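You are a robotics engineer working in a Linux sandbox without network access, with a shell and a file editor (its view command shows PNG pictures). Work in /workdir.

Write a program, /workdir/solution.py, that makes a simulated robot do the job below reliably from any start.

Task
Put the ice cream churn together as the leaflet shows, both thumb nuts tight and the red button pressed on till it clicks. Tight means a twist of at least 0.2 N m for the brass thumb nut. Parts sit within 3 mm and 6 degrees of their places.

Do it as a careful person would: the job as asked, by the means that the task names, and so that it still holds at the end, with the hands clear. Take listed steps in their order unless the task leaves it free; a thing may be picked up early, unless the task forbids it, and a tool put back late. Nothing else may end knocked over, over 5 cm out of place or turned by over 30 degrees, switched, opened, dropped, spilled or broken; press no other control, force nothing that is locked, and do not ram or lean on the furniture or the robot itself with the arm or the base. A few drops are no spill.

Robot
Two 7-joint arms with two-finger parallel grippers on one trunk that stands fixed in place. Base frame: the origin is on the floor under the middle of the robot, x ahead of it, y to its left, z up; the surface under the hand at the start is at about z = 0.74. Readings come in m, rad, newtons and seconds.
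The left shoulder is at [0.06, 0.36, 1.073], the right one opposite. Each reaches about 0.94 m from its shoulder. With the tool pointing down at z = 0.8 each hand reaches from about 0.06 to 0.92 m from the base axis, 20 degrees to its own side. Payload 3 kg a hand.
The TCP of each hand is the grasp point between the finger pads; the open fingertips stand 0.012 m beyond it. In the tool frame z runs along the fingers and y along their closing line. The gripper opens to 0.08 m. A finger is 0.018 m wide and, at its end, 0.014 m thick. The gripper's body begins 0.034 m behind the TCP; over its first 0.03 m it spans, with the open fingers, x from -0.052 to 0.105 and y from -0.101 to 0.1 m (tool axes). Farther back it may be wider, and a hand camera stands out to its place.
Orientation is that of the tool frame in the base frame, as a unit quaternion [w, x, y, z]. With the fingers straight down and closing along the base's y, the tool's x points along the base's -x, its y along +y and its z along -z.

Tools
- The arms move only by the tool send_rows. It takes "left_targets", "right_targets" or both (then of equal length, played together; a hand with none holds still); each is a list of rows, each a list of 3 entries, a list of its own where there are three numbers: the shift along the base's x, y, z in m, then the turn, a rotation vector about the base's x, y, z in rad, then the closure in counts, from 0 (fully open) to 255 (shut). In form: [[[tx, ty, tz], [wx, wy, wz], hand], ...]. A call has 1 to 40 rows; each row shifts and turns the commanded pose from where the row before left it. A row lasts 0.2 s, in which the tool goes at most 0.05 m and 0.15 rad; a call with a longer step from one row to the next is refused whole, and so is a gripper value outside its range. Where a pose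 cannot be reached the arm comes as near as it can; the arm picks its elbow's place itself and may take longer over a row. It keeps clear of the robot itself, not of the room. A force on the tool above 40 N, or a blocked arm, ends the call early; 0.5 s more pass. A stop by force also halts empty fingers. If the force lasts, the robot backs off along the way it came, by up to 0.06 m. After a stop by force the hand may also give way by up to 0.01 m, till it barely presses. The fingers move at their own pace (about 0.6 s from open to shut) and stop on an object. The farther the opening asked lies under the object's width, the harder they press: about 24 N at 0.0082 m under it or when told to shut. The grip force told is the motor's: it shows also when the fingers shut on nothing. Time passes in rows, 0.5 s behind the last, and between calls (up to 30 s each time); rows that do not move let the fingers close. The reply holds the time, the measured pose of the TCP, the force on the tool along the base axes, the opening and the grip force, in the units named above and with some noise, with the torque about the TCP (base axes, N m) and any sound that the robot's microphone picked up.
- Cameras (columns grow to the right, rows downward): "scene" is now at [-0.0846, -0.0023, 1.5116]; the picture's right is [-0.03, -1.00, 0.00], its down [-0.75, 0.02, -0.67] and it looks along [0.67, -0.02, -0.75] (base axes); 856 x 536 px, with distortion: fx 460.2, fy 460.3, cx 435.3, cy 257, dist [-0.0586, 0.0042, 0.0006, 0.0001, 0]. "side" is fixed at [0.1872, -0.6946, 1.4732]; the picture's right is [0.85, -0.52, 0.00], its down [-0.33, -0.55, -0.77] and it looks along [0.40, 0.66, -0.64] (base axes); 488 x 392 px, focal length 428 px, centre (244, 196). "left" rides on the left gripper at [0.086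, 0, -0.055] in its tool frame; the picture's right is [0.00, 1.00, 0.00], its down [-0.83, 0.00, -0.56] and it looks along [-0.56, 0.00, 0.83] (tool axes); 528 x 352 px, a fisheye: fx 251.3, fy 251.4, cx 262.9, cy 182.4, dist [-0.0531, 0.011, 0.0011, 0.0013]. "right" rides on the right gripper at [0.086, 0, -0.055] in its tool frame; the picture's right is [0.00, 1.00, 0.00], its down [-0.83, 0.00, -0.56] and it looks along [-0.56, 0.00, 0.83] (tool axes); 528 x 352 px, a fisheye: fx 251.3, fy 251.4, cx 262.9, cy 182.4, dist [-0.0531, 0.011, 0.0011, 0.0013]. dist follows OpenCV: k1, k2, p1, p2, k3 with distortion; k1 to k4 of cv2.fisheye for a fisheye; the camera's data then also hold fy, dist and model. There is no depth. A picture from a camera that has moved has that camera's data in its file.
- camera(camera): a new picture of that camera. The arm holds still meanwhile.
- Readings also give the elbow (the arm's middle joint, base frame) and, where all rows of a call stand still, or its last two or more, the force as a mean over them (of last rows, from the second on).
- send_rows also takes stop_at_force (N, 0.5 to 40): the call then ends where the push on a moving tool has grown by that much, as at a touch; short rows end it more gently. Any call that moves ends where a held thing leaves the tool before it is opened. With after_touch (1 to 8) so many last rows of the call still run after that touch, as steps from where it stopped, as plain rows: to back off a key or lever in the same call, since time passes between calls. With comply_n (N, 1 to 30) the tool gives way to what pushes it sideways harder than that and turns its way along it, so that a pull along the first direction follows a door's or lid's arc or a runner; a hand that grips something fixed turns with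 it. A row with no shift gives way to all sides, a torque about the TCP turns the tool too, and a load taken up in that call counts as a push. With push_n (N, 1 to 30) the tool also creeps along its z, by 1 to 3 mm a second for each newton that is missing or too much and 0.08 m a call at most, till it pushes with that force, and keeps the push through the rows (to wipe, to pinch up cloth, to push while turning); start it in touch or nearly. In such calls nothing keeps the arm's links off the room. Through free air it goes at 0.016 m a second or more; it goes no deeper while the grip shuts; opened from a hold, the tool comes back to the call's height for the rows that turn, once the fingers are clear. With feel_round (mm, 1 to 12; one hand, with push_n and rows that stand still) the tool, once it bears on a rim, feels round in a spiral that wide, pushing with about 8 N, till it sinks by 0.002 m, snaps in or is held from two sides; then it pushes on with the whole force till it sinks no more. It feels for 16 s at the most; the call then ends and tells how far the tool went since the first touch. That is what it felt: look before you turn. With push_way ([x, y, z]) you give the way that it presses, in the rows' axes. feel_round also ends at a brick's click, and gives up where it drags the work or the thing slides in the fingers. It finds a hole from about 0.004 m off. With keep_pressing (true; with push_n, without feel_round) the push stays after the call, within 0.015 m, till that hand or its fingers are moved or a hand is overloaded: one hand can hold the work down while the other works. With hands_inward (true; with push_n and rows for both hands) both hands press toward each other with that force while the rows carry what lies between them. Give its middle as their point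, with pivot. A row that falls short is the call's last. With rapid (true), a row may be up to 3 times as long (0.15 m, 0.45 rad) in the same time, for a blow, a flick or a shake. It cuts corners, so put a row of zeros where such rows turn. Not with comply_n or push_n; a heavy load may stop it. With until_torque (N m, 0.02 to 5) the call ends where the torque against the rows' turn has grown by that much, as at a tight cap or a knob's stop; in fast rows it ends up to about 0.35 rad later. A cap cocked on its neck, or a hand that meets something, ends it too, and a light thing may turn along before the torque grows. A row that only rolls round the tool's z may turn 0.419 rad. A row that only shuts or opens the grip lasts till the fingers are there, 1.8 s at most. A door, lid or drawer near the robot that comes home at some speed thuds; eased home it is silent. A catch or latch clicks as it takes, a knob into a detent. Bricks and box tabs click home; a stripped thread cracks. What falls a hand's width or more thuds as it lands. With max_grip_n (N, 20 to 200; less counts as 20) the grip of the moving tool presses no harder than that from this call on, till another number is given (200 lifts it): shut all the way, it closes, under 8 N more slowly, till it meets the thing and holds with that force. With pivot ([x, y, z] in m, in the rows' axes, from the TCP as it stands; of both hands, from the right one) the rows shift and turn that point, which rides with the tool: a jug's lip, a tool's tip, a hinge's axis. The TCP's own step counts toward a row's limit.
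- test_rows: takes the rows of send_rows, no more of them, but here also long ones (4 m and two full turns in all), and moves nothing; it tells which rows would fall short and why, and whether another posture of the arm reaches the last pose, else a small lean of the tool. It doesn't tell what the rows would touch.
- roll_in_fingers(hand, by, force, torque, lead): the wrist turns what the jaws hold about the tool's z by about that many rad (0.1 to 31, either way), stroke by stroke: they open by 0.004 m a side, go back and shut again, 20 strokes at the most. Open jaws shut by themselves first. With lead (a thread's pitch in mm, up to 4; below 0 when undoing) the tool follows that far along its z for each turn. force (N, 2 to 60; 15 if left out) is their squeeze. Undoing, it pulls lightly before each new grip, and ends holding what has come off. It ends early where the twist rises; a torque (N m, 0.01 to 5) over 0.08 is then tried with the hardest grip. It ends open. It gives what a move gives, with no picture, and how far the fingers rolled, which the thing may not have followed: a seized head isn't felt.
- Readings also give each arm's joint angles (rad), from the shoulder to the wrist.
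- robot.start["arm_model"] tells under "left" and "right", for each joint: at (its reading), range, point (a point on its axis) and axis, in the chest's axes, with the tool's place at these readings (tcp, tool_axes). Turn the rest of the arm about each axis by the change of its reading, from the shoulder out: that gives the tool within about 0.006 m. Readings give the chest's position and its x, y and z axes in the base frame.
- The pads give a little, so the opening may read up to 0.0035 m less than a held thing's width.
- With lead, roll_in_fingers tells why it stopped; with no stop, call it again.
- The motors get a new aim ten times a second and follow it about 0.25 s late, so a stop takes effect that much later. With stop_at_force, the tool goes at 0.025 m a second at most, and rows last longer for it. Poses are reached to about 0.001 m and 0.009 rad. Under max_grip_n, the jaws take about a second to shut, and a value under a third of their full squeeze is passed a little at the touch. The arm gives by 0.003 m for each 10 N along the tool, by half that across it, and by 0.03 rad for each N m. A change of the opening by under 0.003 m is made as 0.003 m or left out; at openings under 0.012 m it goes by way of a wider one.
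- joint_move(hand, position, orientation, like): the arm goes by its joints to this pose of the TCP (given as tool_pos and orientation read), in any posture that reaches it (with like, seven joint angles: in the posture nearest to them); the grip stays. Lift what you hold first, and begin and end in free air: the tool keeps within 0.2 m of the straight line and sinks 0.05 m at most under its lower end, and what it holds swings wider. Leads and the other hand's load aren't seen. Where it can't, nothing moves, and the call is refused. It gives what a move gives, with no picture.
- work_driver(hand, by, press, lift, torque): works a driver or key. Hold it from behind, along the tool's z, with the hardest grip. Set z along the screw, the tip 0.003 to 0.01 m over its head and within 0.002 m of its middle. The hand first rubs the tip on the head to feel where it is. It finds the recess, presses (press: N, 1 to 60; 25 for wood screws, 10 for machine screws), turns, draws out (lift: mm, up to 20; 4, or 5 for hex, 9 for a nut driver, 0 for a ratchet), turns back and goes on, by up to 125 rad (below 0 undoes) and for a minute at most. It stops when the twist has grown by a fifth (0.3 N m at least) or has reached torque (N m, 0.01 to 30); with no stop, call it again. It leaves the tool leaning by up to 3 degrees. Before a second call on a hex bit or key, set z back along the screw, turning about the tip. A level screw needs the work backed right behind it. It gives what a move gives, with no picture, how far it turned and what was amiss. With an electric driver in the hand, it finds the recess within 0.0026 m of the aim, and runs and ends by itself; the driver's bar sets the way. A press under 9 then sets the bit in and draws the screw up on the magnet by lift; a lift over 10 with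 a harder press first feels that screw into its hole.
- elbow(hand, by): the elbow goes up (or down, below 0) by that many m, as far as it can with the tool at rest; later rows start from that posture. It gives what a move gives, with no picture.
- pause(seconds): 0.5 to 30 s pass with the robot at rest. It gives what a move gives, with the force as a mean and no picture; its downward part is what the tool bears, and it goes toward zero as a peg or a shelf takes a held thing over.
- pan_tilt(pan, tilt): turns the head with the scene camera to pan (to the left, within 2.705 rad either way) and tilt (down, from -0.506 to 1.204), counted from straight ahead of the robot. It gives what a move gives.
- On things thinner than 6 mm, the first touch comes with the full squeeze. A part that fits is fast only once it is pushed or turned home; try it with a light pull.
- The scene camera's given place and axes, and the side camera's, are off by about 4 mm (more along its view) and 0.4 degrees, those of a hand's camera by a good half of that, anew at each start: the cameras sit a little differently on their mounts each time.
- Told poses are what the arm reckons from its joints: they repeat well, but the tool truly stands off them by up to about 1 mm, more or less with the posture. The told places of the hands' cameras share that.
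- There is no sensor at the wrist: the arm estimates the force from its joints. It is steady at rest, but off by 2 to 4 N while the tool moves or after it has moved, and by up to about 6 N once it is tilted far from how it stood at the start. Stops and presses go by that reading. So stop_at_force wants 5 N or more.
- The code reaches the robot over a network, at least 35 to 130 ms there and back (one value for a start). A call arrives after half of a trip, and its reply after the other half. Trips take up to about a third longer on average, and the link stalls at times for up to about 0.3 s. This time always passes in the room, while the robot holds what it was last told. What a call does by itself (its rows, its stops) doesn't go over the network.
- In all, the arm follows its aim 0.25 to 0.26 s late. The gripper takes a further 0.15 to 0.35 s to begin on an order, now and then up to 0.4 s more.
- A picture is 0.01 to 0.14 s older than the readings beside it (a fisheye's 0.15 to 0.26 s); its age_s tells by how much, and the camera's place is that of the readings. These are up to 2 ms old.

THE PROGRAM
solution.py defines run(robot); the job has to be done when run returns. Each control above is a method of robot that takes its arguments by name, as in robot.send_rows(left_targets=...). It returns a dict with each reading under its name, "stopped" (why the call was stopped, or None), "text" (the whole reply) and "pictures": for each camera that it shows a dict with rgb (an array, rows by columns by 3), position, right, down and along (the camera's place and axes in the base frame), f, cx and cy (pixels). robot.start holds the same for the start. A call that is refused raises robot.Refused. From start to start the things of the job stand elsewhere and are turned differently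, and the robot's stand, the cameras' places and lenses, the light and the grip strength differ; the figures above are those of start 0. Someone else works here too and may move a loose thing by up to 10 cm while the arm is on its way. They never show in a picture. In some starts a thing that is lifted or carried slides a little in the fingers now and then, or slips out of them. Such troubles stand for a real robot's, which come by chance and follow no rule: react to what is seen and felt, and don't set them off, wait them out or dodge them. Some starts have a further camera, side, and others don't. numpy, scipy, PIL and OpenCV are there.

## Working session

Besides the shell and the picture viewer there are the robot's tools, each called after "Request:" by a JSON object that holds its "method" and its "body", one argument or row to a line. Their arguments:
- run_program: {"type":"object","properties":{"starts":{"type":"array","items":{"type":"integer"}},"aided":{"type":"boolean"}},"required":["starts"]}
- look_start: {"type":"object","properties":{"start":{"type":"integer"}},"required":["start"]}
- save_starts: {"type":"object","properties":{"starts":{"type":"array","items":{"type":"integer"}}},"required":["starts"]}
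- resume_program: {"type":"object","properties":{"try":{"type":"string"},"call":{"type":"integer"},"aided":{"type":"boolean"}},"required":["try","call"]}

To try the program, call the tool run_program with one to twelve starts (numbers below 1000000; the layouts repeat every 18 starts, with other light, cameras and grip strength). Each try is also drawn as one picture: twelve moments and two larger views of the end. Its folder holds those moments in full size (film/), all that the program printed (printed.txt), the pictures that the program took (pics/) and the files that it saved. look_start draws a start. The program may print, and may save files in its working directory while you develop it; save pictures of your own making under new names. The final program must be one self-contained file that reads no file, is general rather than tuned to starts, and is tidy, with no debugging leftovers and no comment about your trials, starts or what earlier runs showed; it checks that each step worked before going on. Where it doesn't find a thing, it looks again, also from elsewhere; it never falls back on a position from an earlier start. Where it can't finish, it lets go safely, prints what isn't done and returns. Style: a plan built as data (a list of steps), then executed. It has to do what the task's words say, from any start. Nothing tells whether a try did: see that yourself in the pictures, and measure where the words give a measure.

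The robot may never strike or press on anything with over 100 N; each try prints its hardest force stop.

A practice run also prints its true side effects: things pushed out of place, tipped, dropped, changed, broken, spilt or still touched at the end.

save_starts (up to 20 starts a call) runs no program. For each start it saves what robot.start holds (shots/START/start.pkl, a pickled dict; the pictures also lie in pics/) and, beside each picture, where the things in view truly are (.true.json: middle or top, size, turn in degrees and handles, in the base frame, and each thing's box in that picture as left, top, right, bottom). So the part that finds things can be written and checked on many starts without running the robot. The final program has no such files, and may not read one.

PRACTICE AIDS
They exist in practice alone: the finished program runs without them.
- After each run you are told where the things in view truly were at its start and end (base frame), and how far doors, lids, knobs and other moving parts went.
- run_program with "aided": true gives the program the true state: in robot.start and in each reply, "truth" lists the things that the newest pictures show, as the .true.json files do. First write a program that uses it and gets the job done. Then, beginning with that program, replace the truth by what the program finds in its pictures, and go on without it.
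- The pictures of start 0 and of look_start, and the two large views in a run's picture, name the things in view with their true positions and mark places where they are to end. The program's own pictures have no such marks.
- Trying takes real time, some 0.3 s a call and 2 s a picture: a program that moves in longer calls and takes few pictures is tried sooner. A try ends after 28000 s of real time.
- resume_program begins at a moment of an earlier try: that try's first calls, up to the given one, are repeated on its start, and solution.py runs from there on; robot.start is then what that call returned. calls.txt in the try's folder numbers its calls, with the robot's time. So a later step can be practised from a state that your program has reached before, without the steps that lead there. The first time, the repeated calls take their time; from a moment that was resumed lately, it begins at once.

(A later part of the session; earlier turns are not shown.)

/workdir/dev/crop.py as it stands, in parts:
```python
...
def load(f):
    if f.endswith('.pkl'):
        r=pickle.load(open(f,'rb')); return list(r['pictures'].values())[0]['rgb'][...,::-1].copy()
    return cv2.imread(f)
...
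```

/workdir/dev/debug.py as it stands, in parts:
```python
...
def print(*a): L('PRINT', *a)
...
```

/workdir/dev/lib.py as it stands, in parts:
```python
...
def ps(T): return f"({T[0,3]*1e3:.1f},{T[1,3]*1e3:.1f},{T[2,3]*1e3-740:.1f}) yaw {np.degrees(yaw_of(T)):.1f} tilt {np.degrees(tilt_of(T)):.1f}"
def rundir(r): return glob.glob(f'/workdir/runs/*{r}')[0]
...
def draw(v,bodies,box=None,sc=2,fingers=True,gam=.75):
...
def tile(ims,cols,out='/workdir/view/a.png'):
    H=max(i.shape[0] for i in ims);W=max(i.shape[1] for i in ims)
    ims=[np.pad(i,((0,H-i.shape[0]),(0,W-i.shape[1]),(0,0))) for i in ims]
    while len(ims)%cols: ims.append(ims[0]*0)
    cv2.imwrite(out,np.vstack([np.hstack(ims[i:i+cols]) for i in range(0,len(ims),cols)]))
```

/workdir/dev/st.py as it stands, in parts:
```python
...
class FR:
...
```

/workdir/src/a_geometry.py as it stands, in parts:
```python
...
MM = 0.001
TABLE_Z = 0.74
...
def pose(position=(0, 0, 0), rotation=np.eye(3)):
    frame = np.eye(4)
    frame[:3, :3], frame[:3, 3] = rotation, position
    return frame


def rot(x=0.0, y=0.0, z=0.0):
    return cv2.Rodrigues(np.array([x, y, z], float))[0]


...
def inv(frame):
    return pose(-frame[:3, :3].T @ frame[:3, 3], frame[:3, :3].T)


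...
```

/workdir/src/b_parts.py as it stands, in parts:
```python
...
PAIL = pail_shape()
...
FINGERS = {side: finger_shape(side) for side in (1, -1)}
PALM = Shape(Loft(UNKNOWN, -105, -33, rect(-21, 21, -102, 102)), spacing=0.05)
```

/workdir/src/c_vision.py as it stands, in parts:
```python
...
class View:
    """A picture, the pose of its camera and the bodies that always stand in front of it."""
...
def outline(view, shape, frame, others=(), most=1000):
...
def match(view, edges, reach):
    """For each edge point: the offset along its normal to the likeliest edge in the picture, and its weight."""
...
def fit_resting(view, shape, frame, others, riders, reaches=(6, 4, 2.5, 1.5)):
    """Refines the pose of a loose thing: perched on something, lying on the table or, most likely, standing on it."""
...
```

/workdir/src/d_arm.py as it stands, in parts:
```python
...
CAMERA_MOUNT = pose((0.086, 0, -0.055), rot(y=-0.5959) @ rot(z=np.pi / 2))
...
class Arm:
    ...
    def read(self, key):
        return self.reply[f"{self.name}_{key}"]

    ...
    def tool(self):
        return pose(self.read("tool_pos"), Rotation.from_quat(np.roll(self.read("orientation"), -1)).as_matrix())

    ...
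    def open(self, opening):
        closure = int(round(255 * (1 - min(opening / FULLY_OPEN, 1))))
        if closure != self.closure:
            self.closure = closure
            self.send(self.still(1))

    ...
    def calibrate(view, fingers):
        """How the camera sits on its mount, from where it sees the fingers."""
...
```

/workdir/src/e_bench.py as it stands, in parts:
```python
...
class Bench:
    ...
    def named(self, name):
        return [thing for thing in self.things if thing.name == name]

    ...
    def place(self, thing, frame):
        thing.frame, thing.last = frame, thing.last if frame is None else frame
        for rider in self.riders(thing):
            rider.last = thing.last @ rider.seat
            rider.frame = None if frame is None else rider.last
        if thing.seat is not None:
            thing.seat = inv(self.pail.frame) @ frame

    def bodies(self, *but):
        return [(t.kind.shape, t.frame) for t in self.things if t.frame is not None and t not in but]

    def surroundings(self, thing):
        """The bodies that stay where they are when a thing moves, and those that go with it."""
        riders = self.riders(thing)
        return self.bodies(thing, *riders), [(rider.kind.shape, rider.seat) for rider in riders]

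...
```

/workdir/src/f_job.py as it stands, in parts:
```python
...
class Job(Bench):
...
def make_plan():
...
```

View /workdir/runs/028_start106/film.png

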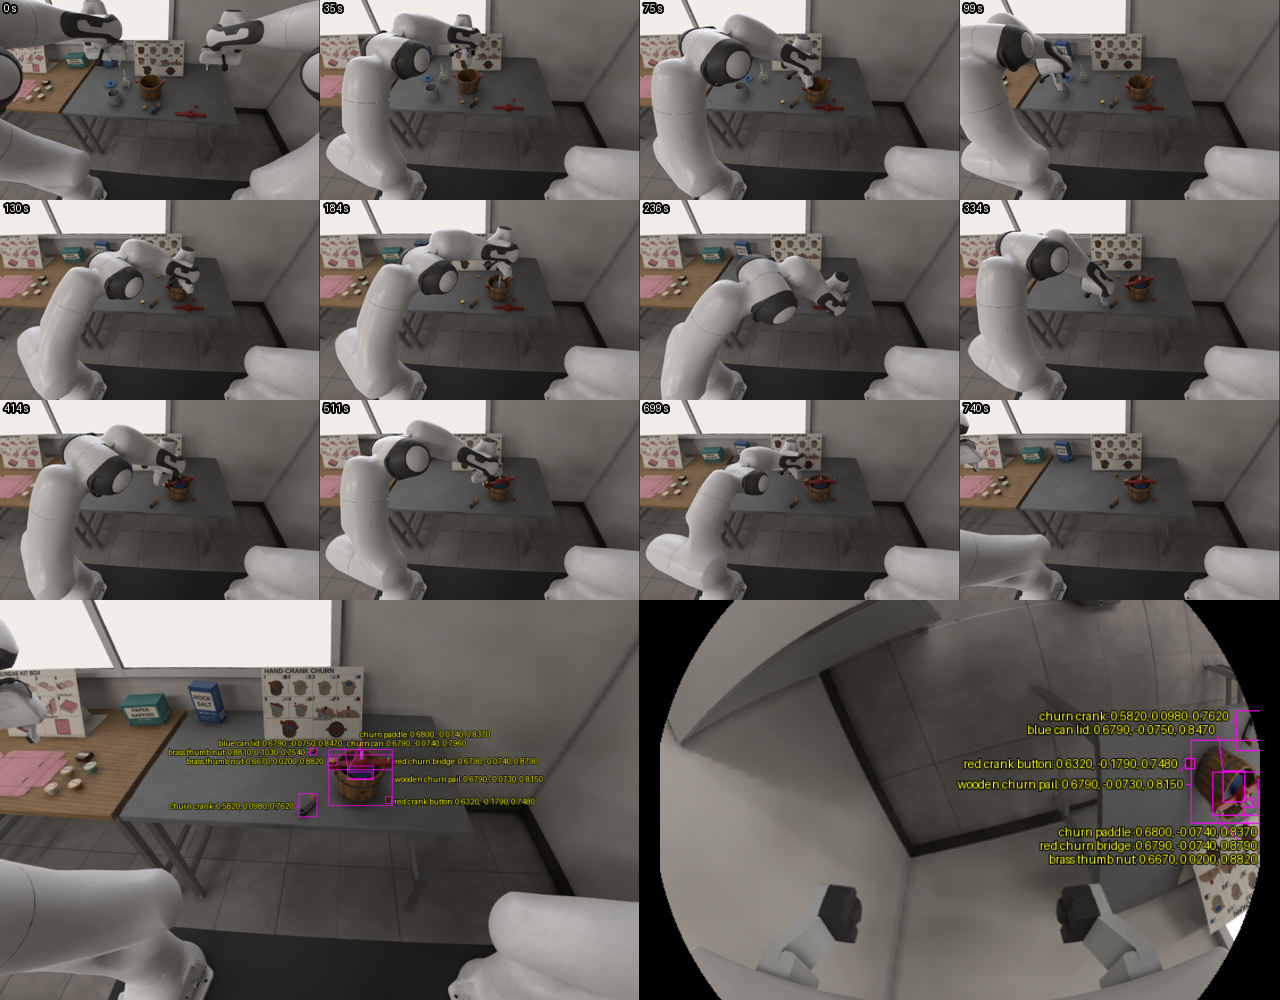

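```bash
cd /workdir; ls runs/028_start106 runs/028_start106/pics | head -120 | tr '\n' ' '; echo; head -5 runs/028_start106/calls.txt | cut -c1-300; cat dev/debug.py; cat dev/st.py; cat dev/ov.py
```

```text
runs/028_start106: calls.txt film film.png pics printed.txt solution.py  runs/028_start106/pics: 000_left.json 000_left.png 000_right.json 000_right.png 000_scene.json 000_scene.png 000_side.json 000_side.png 005_scene.json 005_scene.png 008_left.json 008_left.png 010_left.json 010_left.png 014_left.json 014_left.png 018_left.json 018_left.png 024_left.json 024_left.png 030_left.json 030_left.png 034_left.json 034_left.png 037_left.json 037_left.png 041_left.json 041_left.png 044_left.json 044_left.png 050_left.json 050_left.png 056_left.json 056_left.png 061_left.json 061_left.png 064_left.json 064_left.png 070_left.json 070_left.png 074_left.json 074_left.png 077_left.json 077_left.png 086_left.json 086_left.png 090_left.json 090_left.png 093_left.json 093_left.png 099_left.json 099_left.png 103_left.json 103_left.png 105_left.json 105_left.png 120_left.json 120_left.png 123_left.json 123_left.png 126_left.json 126_left.png 132_left.json 132_left.png 136_left.json 136_left.png 138_left.json 138_left.png 147_left.json 147_left.png 151_left.json 151_left.png 154_left.json 154_left.png 158_left.json 158_left.png 161_left.json 161_left.png 169_left.json 169_left.png 172_left.json 172_left.png 177_left.json 177_left.png 179_left.json 179_left.png 181_left.json 181_left.png 191_left.json 191_left.png 201_left.json 201_left.png 214_left.json 214_left.png 217_left.json 217_left.png 221_left.json 221_left.png 226_left.json 226_left.png 228_left.json 228_left.png 230_left.json 230_left.png 239_left.json 239_left.png 366_left.json 366_left.png 415_left.json 415_left.png 417_left.json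 
1 3.4 s send_rows
2 7.4 s send_rows
3 8.5 s pan_tilt
4 8.6 s camera
5 20.1 s send_rows

# ======== development logging
import time as _time, traceback as _tb, pickle as _pk, re as _re, sys as _sys
np.set_printoptions(precision=2, suppress=True, linewidth=200)
cv2.setNumThreads(1)
_log = open('log.txt', 'w'); _print = print
def L(*a): _print(*a, file=_log, flush=True)
def print(*a): L('PRINT', *a)
_SN = {id(k.shape): n for n, k in KINDS.items()}
_TN = {'wooden churn pail':'pail','churn can':'can','churn paddle':'paddle','blue can lid':'lid','red churn bridge':'bridge','churn crank':'crank','brass thumb nut':'nut','red crank button':'button'}
def _ps(T): return f"({T[0,3]*1e3:.1f},{T[1,3]*1e3:.1f},{T[2,3]*1e3-740:.1f}) yaw {np.degrees(yaw_of(T)):.1f} tilt {np.degrees(tilt_of(T)):.1f}"
class _Robot:
    def __init__(s, r): s.r = r; s.start = r.start; s.Refused = r.Refused; s.n = 0; s.seen = set(); s.job = None
    def __getattr__(s, name):
        def call(**k):
            _dump(s)
            r = getattr(s.r, name)(**k); s.n += 1
            h = k.get('hand') or ('left' if 'left_targets' in k else 'right' if 'right_targets' in k else None)
            o = {a: (len(b) if 'targets' in a else b) for a, b in k.items()}
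            who = [f.name for f in _tb.extract_stack()[:-1] if f.filename.endswith('solution.py') and f.name not in ('run','send','follow','call','w','<lambda>','<genexpr>','do','attempt')][-3:]
            t = f"#{s.n} {name.replace('send_rows','')} {'>'.join(who)} {str(o).replace('_targets','').replace(chr(39),'')}"
            if h and h + '_tool_pos' in r:
                p = np.array(r[h + '_tool_pos']) * 1e3
                t += f" t={r['clock']} ({p[0]:.1f},{p[1]:.1f},{p[2]-740:.1f}) F{r[h+'_force']} Tz{r[h+'_torque'][2]} o={r[h+'_opening']*1e3:.1f} g={r[h+'_grip_force']} q7={','.join('%.1f'%a for a in r[h+'_joint angles'])}"
            ex = [l for l in r['text'].split('\n') if not _re.match(r'(left|right)(_| joints)|chest|head|clock|taken|stops so far', l)]
            L(t.replace(', ', ','), ' | '.join(ex).replace("the force on the tool changed by as much as was asked; the commanded pose now lies on the row's line, as far along as the tool got", 'touch'))
            if name == 'camera':
                _pk.dump(r['pictures'][k['camera']], open(f'v{s.n:03d}.pk', 'wb'))
            for x in r.get('truth', []):
                x.setdefault('yaw', 0); x.setdefault('tilt', 0); key = (x['name'], *x['centre'], x['yaw'], x['tilt'])
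                if x['name'] in _TN and key not in s.seen:
                    s.seen.add(key); L(f"      TRUE {_TN[x['name']]} ({x['centre'][0]*1e3:.0f},{x['centre'][1]*1e3:.0f}) z {x['foot_top_z'][0]*1e3-740:.0f}..{x['foot_top_z'][1]*1e3-740:.0f} yaw {x['yaw']} tilt {x['tilt']}")
            return r
        return call
_states = open('states.pk', 'wb')
def _dump(s):
    j = s.job
    if j is None: return
    plain = lambda o: {k: v for k, v in vars(o).items() if k not in ('robot', 'reply', 'kind', 'thing', 'arms', 'things', 'pail', 'parts')}
    _pk.dump((s.n, plain(j), [plain(t) for t in j.things], [(plain(a), j.things.index(a.thing) if a.thing else None) for a in j.arms]), _states); _states.flush()
def restore(robot, run, n):
    import glob
    f = open(glob.glob(f'/workdir/runs/*{run}')[0] + '/states.pk', 'rb')
    while True:
        x = _pk.load(f)
        if x[0] == n: break
    robot.n = n
    if 'left_tool_pos' not in robot.start: robot.start = robot.pause(seconds=.5)
    robot.start = dict(robot.start, arm_model=_pk.load(open('/workdir/shots/0/start.pkl', 'rb'))['arm_model'])
    j = Job(robot); vars(j).update(x[1])
    for t, d in zip(j.things, x[2]): vars(t).update(d)
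    for a, (d, k) in zip(j.arms, x[3]): vars(a).update(d); a.thing = None if k is None else j.things[k]
    return j
_init = Job.__init__
def _i(s, robot): _init(s, robot); robot.job = s
Job.__init__ = _i
_fit = fit
def fit(view, shape, frame, others, slack, axes=None, reaches=(6, 4, 2.5, 1.5), riders=()):
    F, q = _fit(view, shape, frame, others, slack, axes, reaches, riders)
    who = _sys._getframe(2).f_code.co_name
    if who not in ('detect', '<listcomp>'):
        A = np.eye(3) if axes is None else axes[:3, :3].T; piv = frame[:3, 3] if axes is None else axes[:3, 3]
        L(f"    fit {who} {_SN.get(id(shape))} q={q:.2f} {_ps(F)} d={(A@(apply(F@inv(frame),piv)-piv)*1e3).round(1)} r={(A@np.degrees(rotvec(F@inv(frame)))).round(1)}")
        if who == 'confirm' and slack[2]: L('PRINT SEATED', _SN.get(id(shape)), (inv(_R.job.pail.frame) @ F)[:3, 3] * 1000, round(q, 2))
        v = view; _pk.dump((_R.n, who, _SN.get(id(shape)), frame, F, q, v.frame, [(_SN.get(id(a)), b) for a, b in [*others, *((s, F @ T) for s, T in riders)]], [b for a, b in v.screens], slack, axes), _fits); _fits.flush()
    return F, q
_open = Arm.open
def _o(s, opening):
    before, shut = s.read('torque')[2], s.closure == 255
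    _open(s, opening)
    f = _sys._getframe(1)
    if shut and opening and f.f_code.co_name == 'screw_down': L('PRINT TWIST', round(f.f_locals['thread'] - f.f_locals['step'].turned, 1), round(before - s.read('torque')[2], 2))
Arm.open = _o
_fits = open('fits.pk', 'wb')
_detect = detect
def detect(view, kind, *a):
    t = _time.process_time(); r = _detect(view, kind, *a)
    L(f"    detect {_SN.get(id(kind.shape))} {_time.process_time()-t:.1f}s", '; '.join(f'{q:.2f} {_ps(F)}' for F, q in r[:2])); return r
_cal = Arm.calibrate
def _c(view, fingers):
    C = _cal(view, fingers); L('    calib', C[:3, 3] * 1e3, np.degrees(rotvec(C))); return C
Arm.calibrate = staticmethod(_c)
_run = run
def run(robot):
    global _R
    _R = _Robot(robot)
    try: _run(_R)
    except BaseException: L(_tb.format_exc())
    _dump(_R); L('END cpu', _time.process_time())
exec(open('/workdir/dev/lib.py').read())
class FR:
    class Refused(Exception): pass
    def __init__(s): s.start=pickle.load(open('/workdir/shots/0/start.pkl','rb'))
def state(run,n):
    f=open(rundir(run)+'/states.pk','rb')
    while True:
        x=pickle.load(f)
        if x[0]>=n: break
    j=Job(FR()); vars(j).update(x[1])
    for t,d in zip(j.things,x[2]): vars(t).update(d)
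    for a,(d,k) in zip(j.arms,x[3]): vars(a).update(d); a.thing=None if k is None else j.things[k]
    return j
def show(j):
    for t in j.things: print('  ',t.name,None if t.frame is None else ps(t.frame))
# ov.py cols run:n[:x0:y0:x1:y1:scale][r] ...   overlay of the last fit made on picture n (r: raw)
exec(open('/workdir/dev/lib.py').read())
cv2.imwrite('/workdir/view/a.png',np.zeros((8,8,3),np.uint8))
ims=[]
for a in sys.argv[2:]:
    raw=a.endswith('r'); r,n,*b=a.rstrip('r').split(':'); b=list(map(int,b))
    r=r.replace('/','_start')
    n=min((int(f[-7:-3].strip('v')) for f in glob.glob(rundir(r)+'/v*.pk')),key=lambda k:abs(k-int(n)-.1))
    F=[f for f in fits_of(r) if f['n']==n]
    if F and not raw: f=F[-1]; v=view_of(f); B=[(shape_named(f['name']),f['after'])]+others_of(f)
    else: v=View(pickle.load(open(f'{rundir(r)}/v{n:03d}.pk','rb'))); B=[]
    im=draw(v,B,b[:4] if len(b)>1 else None,b[-1] if b else 1); cv2.putText(im,r.split('start')[1]+':%d'%n,(3,15),0,.5,(0,255,255),1); ims.append(im)
tile(ims,int(sys.argv[1]))
```

```bash
cd /workdir && for s in 106 107 111; do echo $s; ls runs/028_start$s/pics/*.png | xargs -n1 basename | tr '\n' ' '; echo; awk '{print $1":"$2":"substr($4,1,4)}' runs/028_start$s/calls.txt | grep -v send | tr '\n' ' '; echo; done; cat dev/tile.py; cat dev/lib.py; cat runs/028_start107/pics/010_left.json
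```

```text
106
000_left.png 000_right.png 000_scene.png 000_side.png 005_scene.png 008_left.png 010_left.png 014_left.png 018_left.png 024_left.png 030_left.png 034_left.png 037_left.png 041_left.png 044_left.png 050_left.png 056_left.png 061_left.png 064_left.png 070_left.png 074_left.png 077_left.png 086_left.png 090_left.png 093_left.png 099_left.png 103_left.png 105_left.png 120_left.png 123_left.png 126_left.png 132_left.png 136_left.png 138_left.png 147_left.png 151_left.png 154_left.png 158_left.png 161_left.png 169_left.png 172_left.png 177_left.png 179_left.png 181_left.png 191_left.png 201_left.png 214_left.png 217_left.png 221_left.png 226_left.png 228_left.png 230_left.png 239_left.png 366_left.png 415_left.png 417_left.png 420_left.png 423_left.png 428_left.png 432_left.png 434_left.png 436_left.png 438_left.png 440_left.png 442_left.png 444_left.png 446_left.png 448_left.png 451_left.png 453_left.png 455_left.png 457_left.png 459_left.png 461_left.png 463_left.png 465_left.png 467_left.png 469_left.png 471_left.png 473_left.png 
3:8.5:pan_ 4:8.6:came 6:20.2:came 8:22.9:came 9:35.5:test 11:37.8:came 14:42.9:came 19:48.3:came 24:60.3:came 25:60.7:test 27:65.2:came 29:70.0:came 30:73.0:test 32:75.3:came 35:79.4:came 40:84.4:came 45:92.6:came 46:93.6:test 48:98.7:came 51:101.5:came 56:106.3:came 59:119.0:came 61:122.2:came 69:134.1:came 70:134.4:test 72:138.4:came 75:141.4:came 80:146.5:came 83:156.3:came 85:158.8:came 97:184.5:came 98:185.1:test 100:191.4:came 103:193.9:came 108:198.9:came 111:210.6:came 113:212.3:came 121:229.3:came 122:230.7:test 124:236.0:came 127:240.3:came 131:244.5:came 133:252.8:came 138:258.4:test 141:261.8:came 144:264.9:came 148:269.1:came 150:275.7:came 152:277.4:came 161:292.3:came 170:303.5:came 182:322.1:came 183:322.9:test 185:328.8:came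 188:334.4:came 193:339.4:came 195:344.6:came 197:346.2:came 205:357.3:came 323:571.1:came 370:645.4:came 372:651.0:came 373:652.7:test 375:657.8:came 378:661.9:came 382:665.2:came 386:671.0:came 388:674.6:came 390:677.9:came 392:680.8:came 394:683.9:came 396:687.0:came 398:690.2:came 400:693.2:came 402:696.4:came 404:699.3:came 406:702.5:came 408:705.4:came 410:708.6:came 412:711.5:came 414:714.6:came 416:717.6:came 418:720.8:came 420:723.7:came 422:726.9:came 424:729.9:came 426:733.0:came 
107
000_left.png 000_right.png 000_scene.png 000_side.png 005_scene.png 008_left.png 010_left.png 014_left.png 018_left.png 022_left.png 025_left.png 027_left.png 039_left.png 042_left.png 046_left.png 051_left.png 054_left.png 056_left.png 068_left.png 072_left.png 075_left.png 081_left.png 084_left.png 086_left.png 098_left.png 103_right.png 107_right.png 112_right.png 115_right.png 117_right.png 131_right.png 137_left.png 141_left.png 146_left.png 151_left.png 153_left.png 158_right.png 161_right.png 169_right.png 171_right.png 179_right.png 182_right.png 185_right.png 191_right.png 193_right.png 200_right.png 207_left.png 210_left.png 216_left.png 218_left.png 225_left.png 230_right.png 233_right.png 239_right.png 241_right.png 243_right.png 253_right.png 349_right.png 353_scene.png 355_left.png 358_scene.png 360_left.png 363_scene.png 365_left.png 368_scene.png 370_left.png 373_scene.png 375_left.png 378_scene.png 380_left.png 383_scene.png 385_left.png 388_scene.png 390_left.png 393_scene.png 395_left.png 398_scene.png 400_left.png 
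3:8.9:pan_ 4:9.0:came 6:21.7:came 8:24.4:came 9:28.4:test 11:31.9:came 14:34.7:came 18:38.2:came 20:46.5:came 22:49.6:came 31:63.6:came 32:63.9:test 34:66.6:came 37:70.0:came 41:74.0:came 43:80.6:came 45:82.8:came 54:104.3:came 55:104.8:test 57:110.0:came 60:112.6:came 65:117.5:came 67:125.4:came 69:127.1:came 79:146.7:came 81:151.5:test 83:157.8:came 86:161.4:came 91:166.9:came 93:175.2:came 95:176.9:came 107:199.0:came 109:206.0:test 112:215.5:came 115:218.4:came 120:223.8:came 124:230.0:came 126:233.7:came 128:242.7:test 130:250.7:came 133:255.0:came 140:264.2:came 142:270.1:came 149:278.9:came 150:281.7:test 152:283.2:came 155:286.9:came 160:293.4:came 162:296.3:came 169:304.4:came 171:312.6:elbo 172:312.7:test 175:322.4:came 178:325.9:came 183:332.5:came 185:336.0:came 192:344.6:came 194:354.8:test 196:362.2:came 199:368.0:came 204:374.7:came 206:380.4:came 208:382.0:came 217:394.1:came 307:554.5:came 309:569.2:elbo 310:570.3:pan_ 311:570.4:came 313:577.9:came 315:589.8:pan_ 316:589.9:came 318:597.3:came 320:609.9:pan_ 321:610.0:came 323:617.5:came 325:630.0:pan_ 326:630.1:came 328:637.7:came 330:650.8:pan_ 331:650.9:came 333:658.6:came 335:671.8:pan_ 336:671.9:came 338:679.8:came 340:695.6:pan_ 341:695.7:came 343:704.6:came 345:718.3:pan_ 346:718.4:came 348:726.1:came 350:738.9:pan_ 351:739.0:came 353:746.6:came 355:759.4:pan_ 356:759.5:came 358:767.1:came 
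111
000_left.png 000_right.png 000_scene.png 000_side.png 005_scene.png 008_left.png 010_left.png 014_left.png 018_left.png 022_left.png 028_left.png 032_left.png 036_left.png 040_left.png 044_left.png 047_left.png 060_left.png 064_left.png 067_left.png 073_left.png 077_left.png 079_left.png 095_left.png 098_left.png 102_left.png 107_left.png 110_left.png 112_left.png 121_left.png 126_right.png 130_right.png 135_right.png 137_right.png 146_right.png 149_right.png 155_right.png 157_right.png 159_right.png 173_right.png 178_left.png 181_left.png 184_left.png 190_left.png 192_left.png 200_left.png 205_scene.png 207_left.png 210_right.png 214_left.png 217_right.png 221_left.png 224_right.png 227_left.png 231_right.png 234_left.png 238_right.png 241_scene.png 243_left.png 246_left.png 249_left.png 255_left.png 257_left.png 264_left.png 268_left.png 271_left.png 276_left.png 278_left.png 286_left.png 289_left.png 292_left.png 297_left.png 300_left.png 302_left.png 309_left.png 416_left.png 420_right.png 423_right.png 428_right.png 431_right.png 433_right.png 441_right.png 547_right.png 553_left.png 556_left.png 561_left.png 567_left.png 569_left.png 572_left.png 575_left.png 581_left.png 583_left.png 585_left.png 596_left.png 600_right.png 603_right.png 607_right.png 610_right.png 612_right.png 617_right.png 627_right.png 636_right.png 
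3:8.8:pan_ 4:8.9:came 6:20.5:came 8:23.2:came 9:28.8:test 11:31.0:came 14:34.0:came 18:37.8:came 23:45.5:came 24:46.1:test 26:50.7:came 29:55.1:came 33:58.5:came 36:70.4:came 38:73.5:came 49:88.9:came 50:89.2:test 52:92.8:came 55:96.6:came 60:101.3:came 63:111.1:came 65:113.2:came 78:139.3:came 79:139.9:test 81:144.1:came 84:147.2:came 89:152.5:came 91:158.2:came 93:159.9:came 101:176.6:came 103:183.6:test 105:191.4:came 108:193.9:came 113:199.4:came 115:202.0:came 120:207.1:test 123:210.7:came 126:213.3:came 131:218.6:came 133:225.0:came 135:226.6:came 147:248.9:came 149:256.5:test 151:263.9:came 152:264.5:test 154:265.9:came 157:268.3:came 162:273.5:came 164:276.4:came 169:281.5:test 172:284.5:came 174:291.6:elbo 175:292.6:pan_ 176:292.7:came 178:297.1:came 181:306.0:came 184:314.1:came 187:321.4:came 190:329.4:came 193:338.1:came 196:345.4:came 199:350.8:came 202:359.7:came 205:371.4:came 207:378.4:pan_ 208:378.4:came 210:385.9:came 211:390.0:test 213:392.0:came 216:395.8:came 221:401.8:came 223:407.6:came 230:415.3:came 231:418.1:test 233:420.3:came 236:424.6:came 241:430.5:came 243:435.7:came 250:444.6:came 251:446.0:test 253:450.8:came 256:454.7:came 261:461.1:came 263:468.0:came 265:469.5:came 272:479.1:came 373:653.5:came 375:660.6:test 377:667.0:came 380:669.6:came 385:674.3:came 387:680.1:came 389:681.9:came 397:692.4:came 499:874.4:came 501:881.3:elbo 502:881.4:test 504:886.6:came 507:890.4:came 512:895.5:came 515:904.1:join 518:909.1:came 520:916.7:came 521:921.1:test 523:922.5:came 526:928.8:came 531:939.2:came 533:945.5:came 535:947.1:came 546:963.6:came 548:969.4:test 550:976.2:came 553:980.0:came 557:983.8:came 559:990.0:came 561:991.7:came 566:997.5:came 576:1010.2:came 585:1025.9:came 587:1032.8:elbo 
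import sys,cv2,numpy as np,pickle,os
def load(f):
    if f.endswith('.pkl'):
        r=pickle.load(open(f,'rb')); return list(r['pictures'].values())[0]['rgb'][...,::-1].copy()
    return cv2.imread(f)
out,cols,sc,rot=sys.argv[1],int(sys.argv[2]),float(sys.argv[3]),int(sys.argv[4])
ims=[]
for f in sys.argv[5:]:
    im=load(f)
    if rot: im=im[::-1,::-1]
    im=cv2.resize(im,None,fx=sc,fy=sc,interpolation=cv2.INTER_CUBIC if sc>1 else cv2.INTER_AREA)
    cv2.putText(im,os.path.basename(f),(5,18),0,.6,(0,255,255),1); ims.append(im)
H=max(i.shape[0] for i in ims);W=max(i.shape[1] for i in ims)
ims=[np.pad(i,((0,H-i.shape[0]),(0,W-i.shape[1]),(0,0))) for i in ims]
while len(ims)%cols: ims.append(ims[0]*0)
cv2.imwrite(out,np.vstack([np.hstack(ims[i:i+cols]) for i in range(0,len(ims),cols)]))
import sys,glob,pickle,os
for f in sorted(glob.glob('/workdir/src/*.py')): exec(open(f).read())
np.set_printoptions(precision=2, suppress=True, linewidth=200)
def ps(T): return f"({T[0,3]*1e3:.1f},{T[1,3]*1e3:.1f},{T[2,3]*1e3-740:.1f}) yaw {np.degrees(yaw_of(T)):.1f} tilt {np.degrees(tilt_of(T)):.1f}"
def rundir(r): return glob.glob(f'/workdir/runs/*{r}')[0]
def shape_named(n): return KINDS[n].shape if n in KINDS else globals().get(n or '')
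def fits_of(r):
    f=open(rundir(r)+'/fits.pk','rb'); out=[]
    while True:
        try: x=pickle.load(f)
        except EOFError: return out
        out.append(dict(zip('n who name before after q cam others screens slack axes'.split(),x),run=r))
def view_of(f):
    v=View(pickle.load(open(f"{rundir(f['run'])}/v{f['n']:03d}.pk",'rb'))); v.frame=f['cam']
    v.screens=list(zip([*FINGERS.values(),PALM],f['screens'])); return v
def others_of(f): return [(shape_named(n),T) for n,T in f['others'] if n]
def draw(v,bodies,box=None,sc=2,fingers=True,gam=.75):
    x0,y0,x1,y1=box or (0,0,*v.size)
    im=cv2.resize(np.pad(v.rgb,((200,200),(200,200),(0,0)))[y0+200:y1+200,x0+200:x1+200],None,fx=sc,fy=sc,interpolation=cv2.INTER_CUBIC).clip(0,255)
    im=(255*(im/255)**gam).astype(np.uint8)[...,::-1].copy()
    cols=[(0,255,0),(0,255,255),(255,255,0),(255,0,255),(0,128,255),(255,255,255)]
    scr=v.screens
    for k,(s,T) in enumerate(bodies+(scr[:2] if fingers else [])):
        v.screens=[b for b in scr if b[1] is not T]
        e=outline(v,s,T,[b for b in bodies if b[1] is not T])
        for p in e.pixels: cv2.circle(im,tuple(np.rint(((p-(x0,y0)+.5)*sc-.5)*16).astype(int).tolist()),int(8+2*sc),cols[k%6],-1,cv2.LINE_AA,4)
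    v.screens=scr
    return im
def tile(ims,cols,out='/workdir/view/a.png'):
    H=max(i.shape[0] for i in ims);W=max(i.shape[1] for i in ims)
    ims=[np.pad(i,((0,H-i.shape[0]),(0,W-i.shape[1]),(0,0))) for i in ims]
    while len(ims)%cols: ims.append(ims[0]*0)
    cv2.imwrite(out,np.vstack([np.hstack(ims[i:i+cols]) for i in range(0,len(ims),cols)]))
{"position": [0.5105, 0.2047, 1.0298], "right": [0.9642, 0.2652, 0.0003], "down": [0.2196, -0.7993, 0.5594], "along": [0.1486, -0.5393, -0.8289], "f": 251.3, "cx": 262.9, "cy": 182.4, "fy": 251.4, "dist": [-0.0531, 0.011, 0.0011, 0.0013], "model": "fisheye", "age_s": 0.176}
```

```bash
cd /workdir && P=runs/028_start106/pics; python3 dev/tile.py view/a.png 3 1 0 $P/239_left.png $P/366_left.png $P/415_left.png $P/417_left.png $P/420_left.png $P/423_left.png $P/428_left.png $P/432_left.png $P/434_left.png; P=runs/028_start107/pics; python3 dev/tile.py view/b.png 3 1 0 $P/179_right.png $P/182_right.png $P/200_right.png $P/225_left.png $P/253_right.png $P/349_right.png $P/355_left.png $P/360_left.png $P/400_left.png; sed -n 205,330p runs/028_start106/calls.txt | awk '{printf "%s ", $2}'
```

```text
357.3 358.8 360.4 361.8 363.2 364.6 366.0 370.6 372.3 375.1 376.1 377.5 378.9 384.3 385.5 388.5 389.5 390.9 393.0 397.6 399.5 402.3 403.3 404.7 406.1 409.9 411.1 413.9 414.9 416.3 418.3 423.8 425.5 428.3 429.3 430.7 433.0 436.8 437.8 440.6 441.6 443.7 448.2 450.2 453.1 454.1 456.0 459.8 460.8 463.8 464.8 466.9 469.3 470.5 472.4 474.2 475.1 477.1 478.9 480.1 481.9 484.5 486.4 487.8 489.6 490.8 492.7 494.5 495.5 497.4 500.4 501.4 503.4 506.0 507.2 508.6 510.5 511.7 513.8 516.0 517.2 519.1 520.9 522.1 523.5 525.3 527.1 528.3 529.7 530.7 532.2 533.3 534.3 536.4 538.3 539.3 540.5 542.7 543.6 546.7 547.7 549.1 550.5 552.3 553.5 554.9 556.6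 557.6 559.0 560.5 561.5 563.0 564.0 565.2 567.0 568.2 569.6 571.0 571.1 575.6 576.6 578.4 579.8 581.7 583.9 585.0 
```

View /workdir/view/a.png

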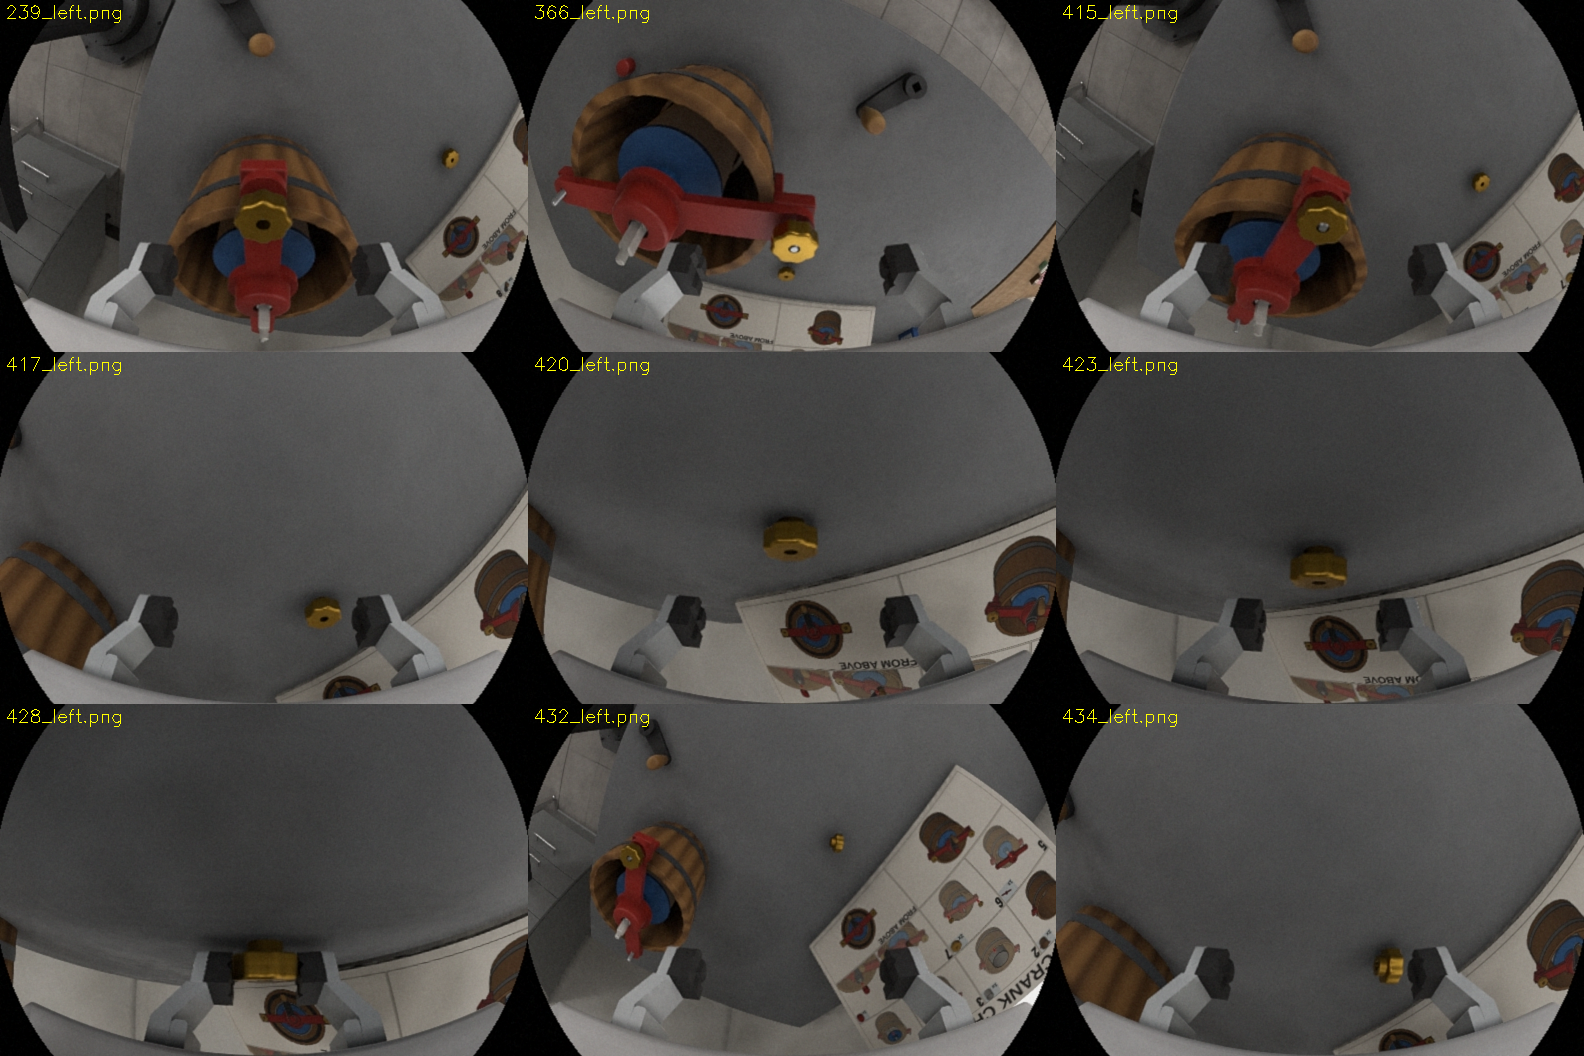

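View /workdir/view/b.png

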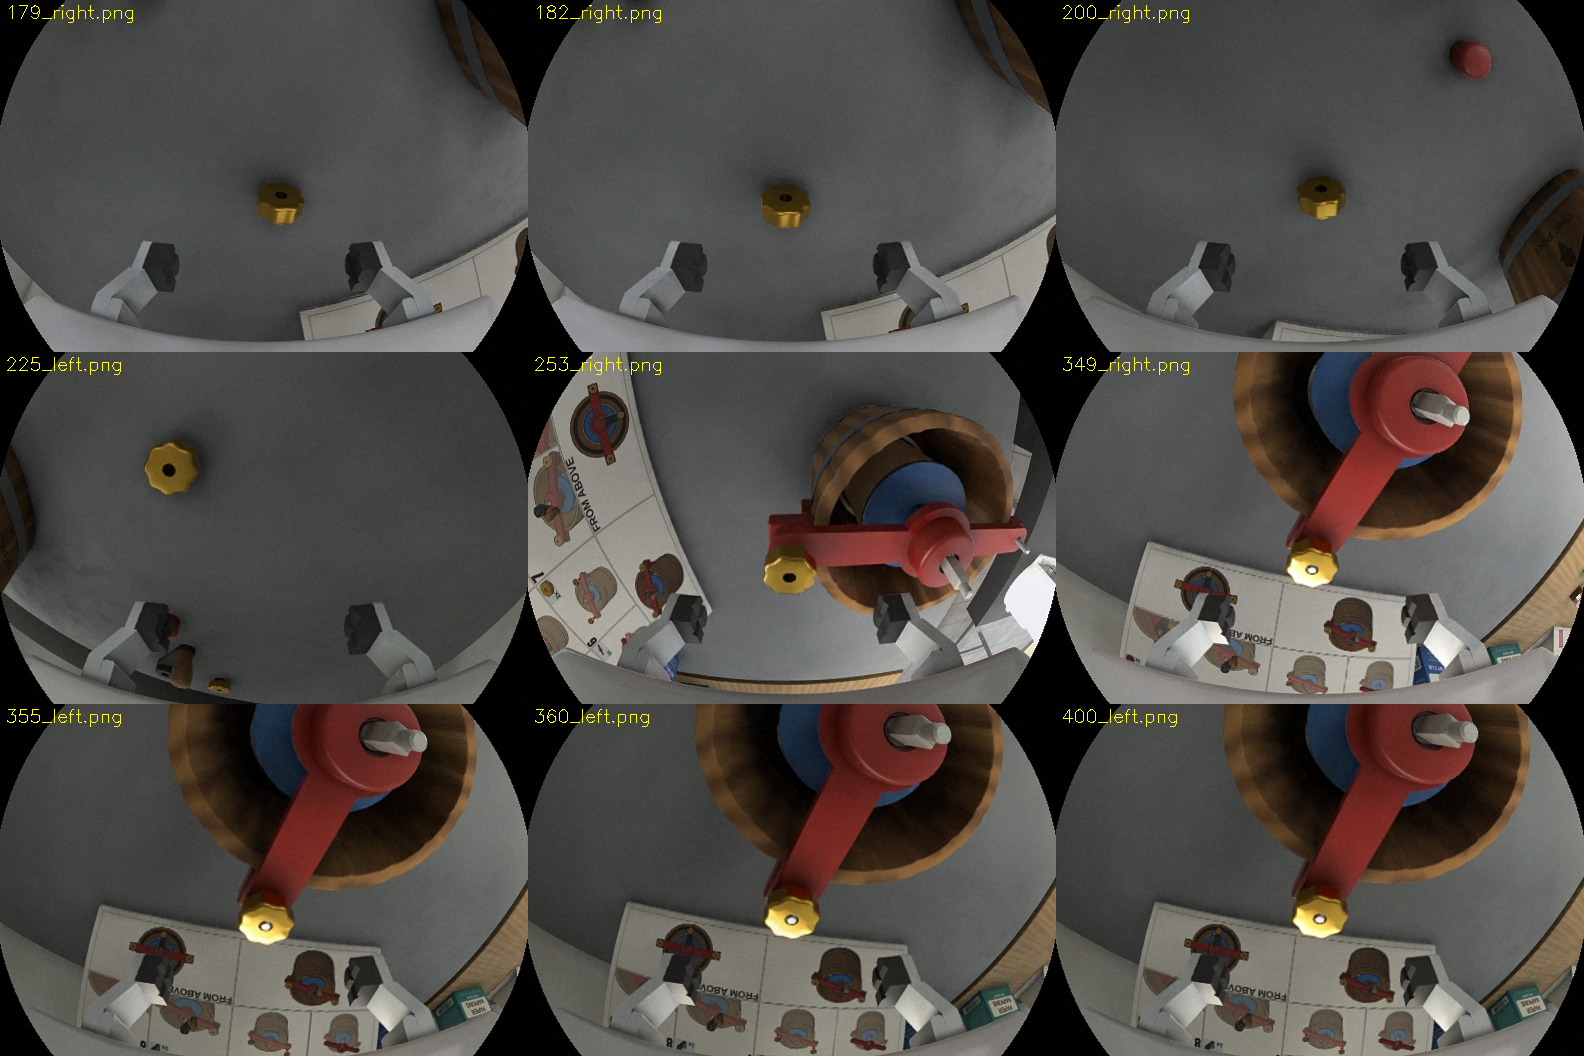

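```bash
cd /workdir && cat > dev/pv.py <<'E'
exec(open('/workdir/dev/st.py').read())
import json
def pic(run,name):
    d=rundir(run)+'/pics/'+name; p=json.load(open(d+'.json')); p['rgb']=cv2.imread(d+'.png')[...,::-1].copy(); return p
def hand_view(run,name,opening=.08,corr=None):
    v=View(pic(run,name)); tool=v.told@inv(CAMERA_MOUNT)
    f=[(s,tool@pose((0,side*opening/2,0))) for side,s in FINGERS.items()]
    C=Arm.calibrate(v,f) if corr is None else corr
    v.frame,v.screens=v.told@C,[*f,(PALM,tool)]; v.corr=C
    return v
def churn(j,x,y,yaw,upto):
    j.place(j.pail,pose((x,y,TABLE_Z),rot(z=np.radians(yaw))))
    plan=make_plan()
    for st in plan[:upto]:
        t=[t for t in j.named(st.part) if t.seat is None][0]
        t.seat=pose(np.array(st.seat)*MM,rot(z=np.radians(st.turns[0]))); st.thing=t; j.place(t,j.pail.frame@t.seat)
    return plan
E
cat > /tmp/t1.py <<'E'
exec(open('/workdir/dev/pv.py').read())
R='028_start107'
ims=[]
for first,name in (('103_right','349_right'),('008_left','355_left')):
    j=Job(FR()); churn(j,.525,.132,-7,5)
    v=hand_view(R,name,corr=hand_view(R,first).corr)
    F,q=fit_resting(v,PAIL,j.pail.frame,*j.surroundings(j.pail)); print(ps(F),q)
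    j.place(j.pail,F)
    B=j.bodies()
    for k,b in enumerate(B):
        e=outline(v,*b,B[:k]+B[k+1:])
        if len(e.points): o,w=match(v,e,2); print(k,len(o),np.mean((w>.15)&(abs(o)<2)),e.seen)
    im=draw(v,[],None,2)
    for k,b in enumerate(B):
        e=outline(v,*b,B[:k]+B[k+1:])
        if len(e.points):
            o,w=match(v,e,2)
            for p,g in zip(e.pixels,w>.15): cv2.circle(im,tuple(np.rint(p*2).astype(int).tolist()),1,(0,255,0) if g else (0,0,255),-1)
    ims.append(im)
tile(ims,1)
E
python3 /tmp/t1.py
```

```text
(524.6,131.8,0.0) yaw -6.9 tilt 0.0 0.8446601941747572
0 221 0.9909502262443439 0.33083832335329344
1 78 0.8717948717948718 0.29213483146067415
2 193 0.9222797927461139 0.455188679245283
4 119 0.9915966386554622 0.41901408450704225
5 106 0.5660377358490566 0.7737226277372263
(525.2,132.8,0.0) yaw -6.7 tilt 0.0 0.8488700564971752
0 211 0.9241706161137441 0.31634182908545727
1 81 0.8271604938271605 0.28825622775800713
2 168 0.6785714285714286 0.4028776978417266
4 138 0.9420289855072463 0.46153846153846156
5 112 0.5 0.7724137931034483
```

View /workdir/view/a.png

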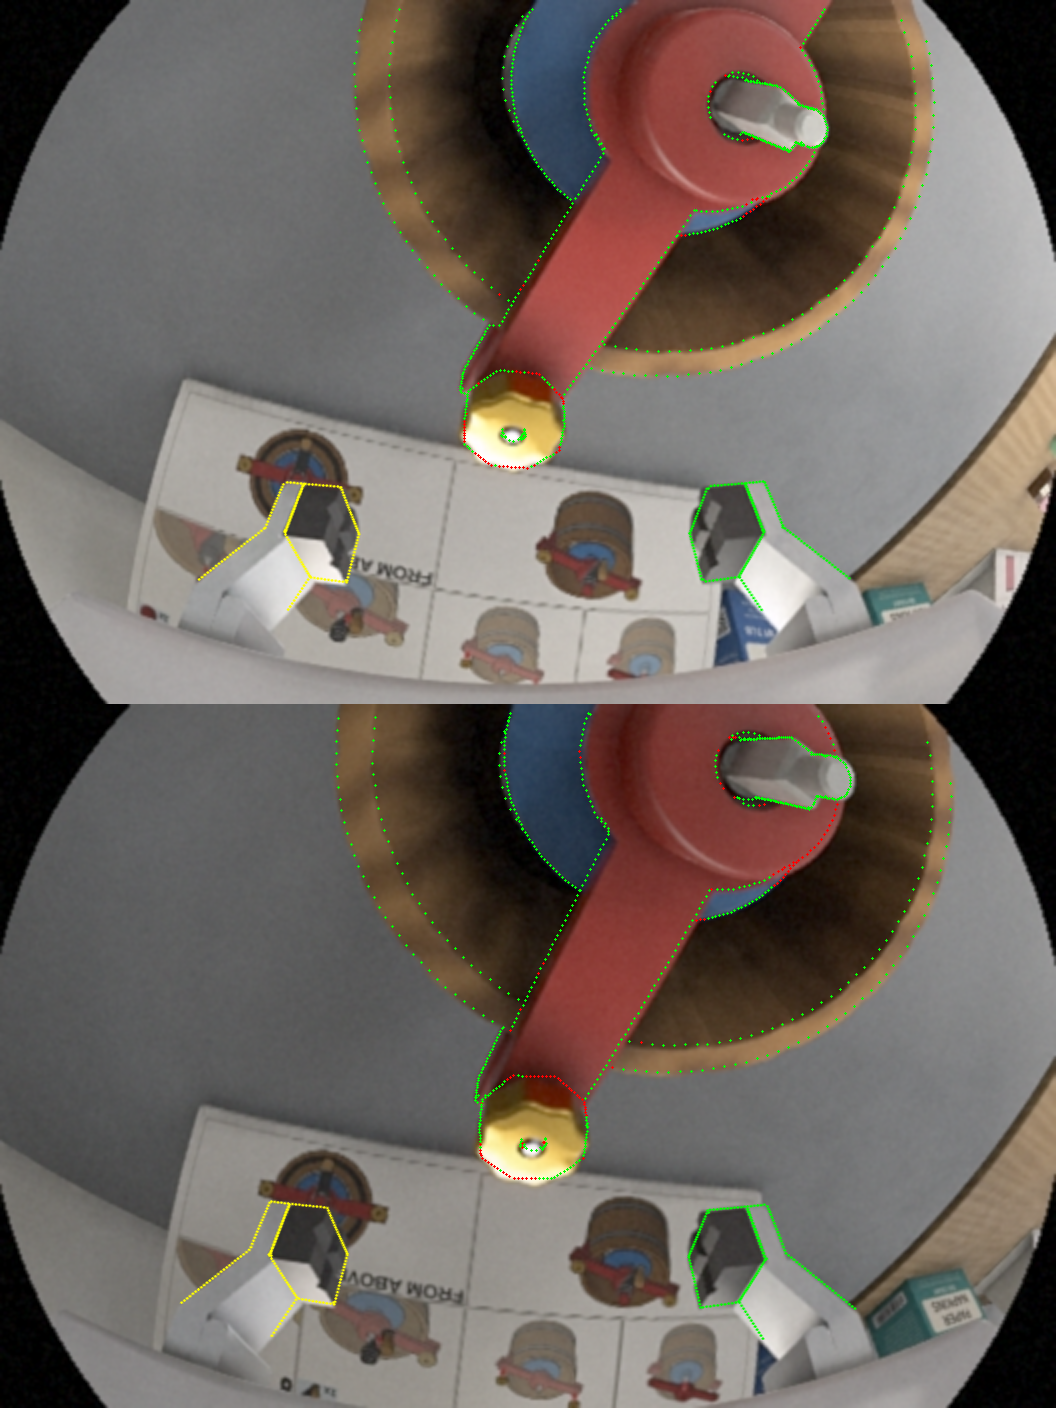

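```bash
cd /workdir && P=runs/028_start111/pics; python3 dev/tile.py view/a.png 3 1 0 $P/178_left.png $P/184_left.png $P/190_left.png $P/192_left.png $P/200_left.png $P/243_left.png $P/246_left.png $P/257_left.png $P/264_left.png
```

```text
(no output)
```

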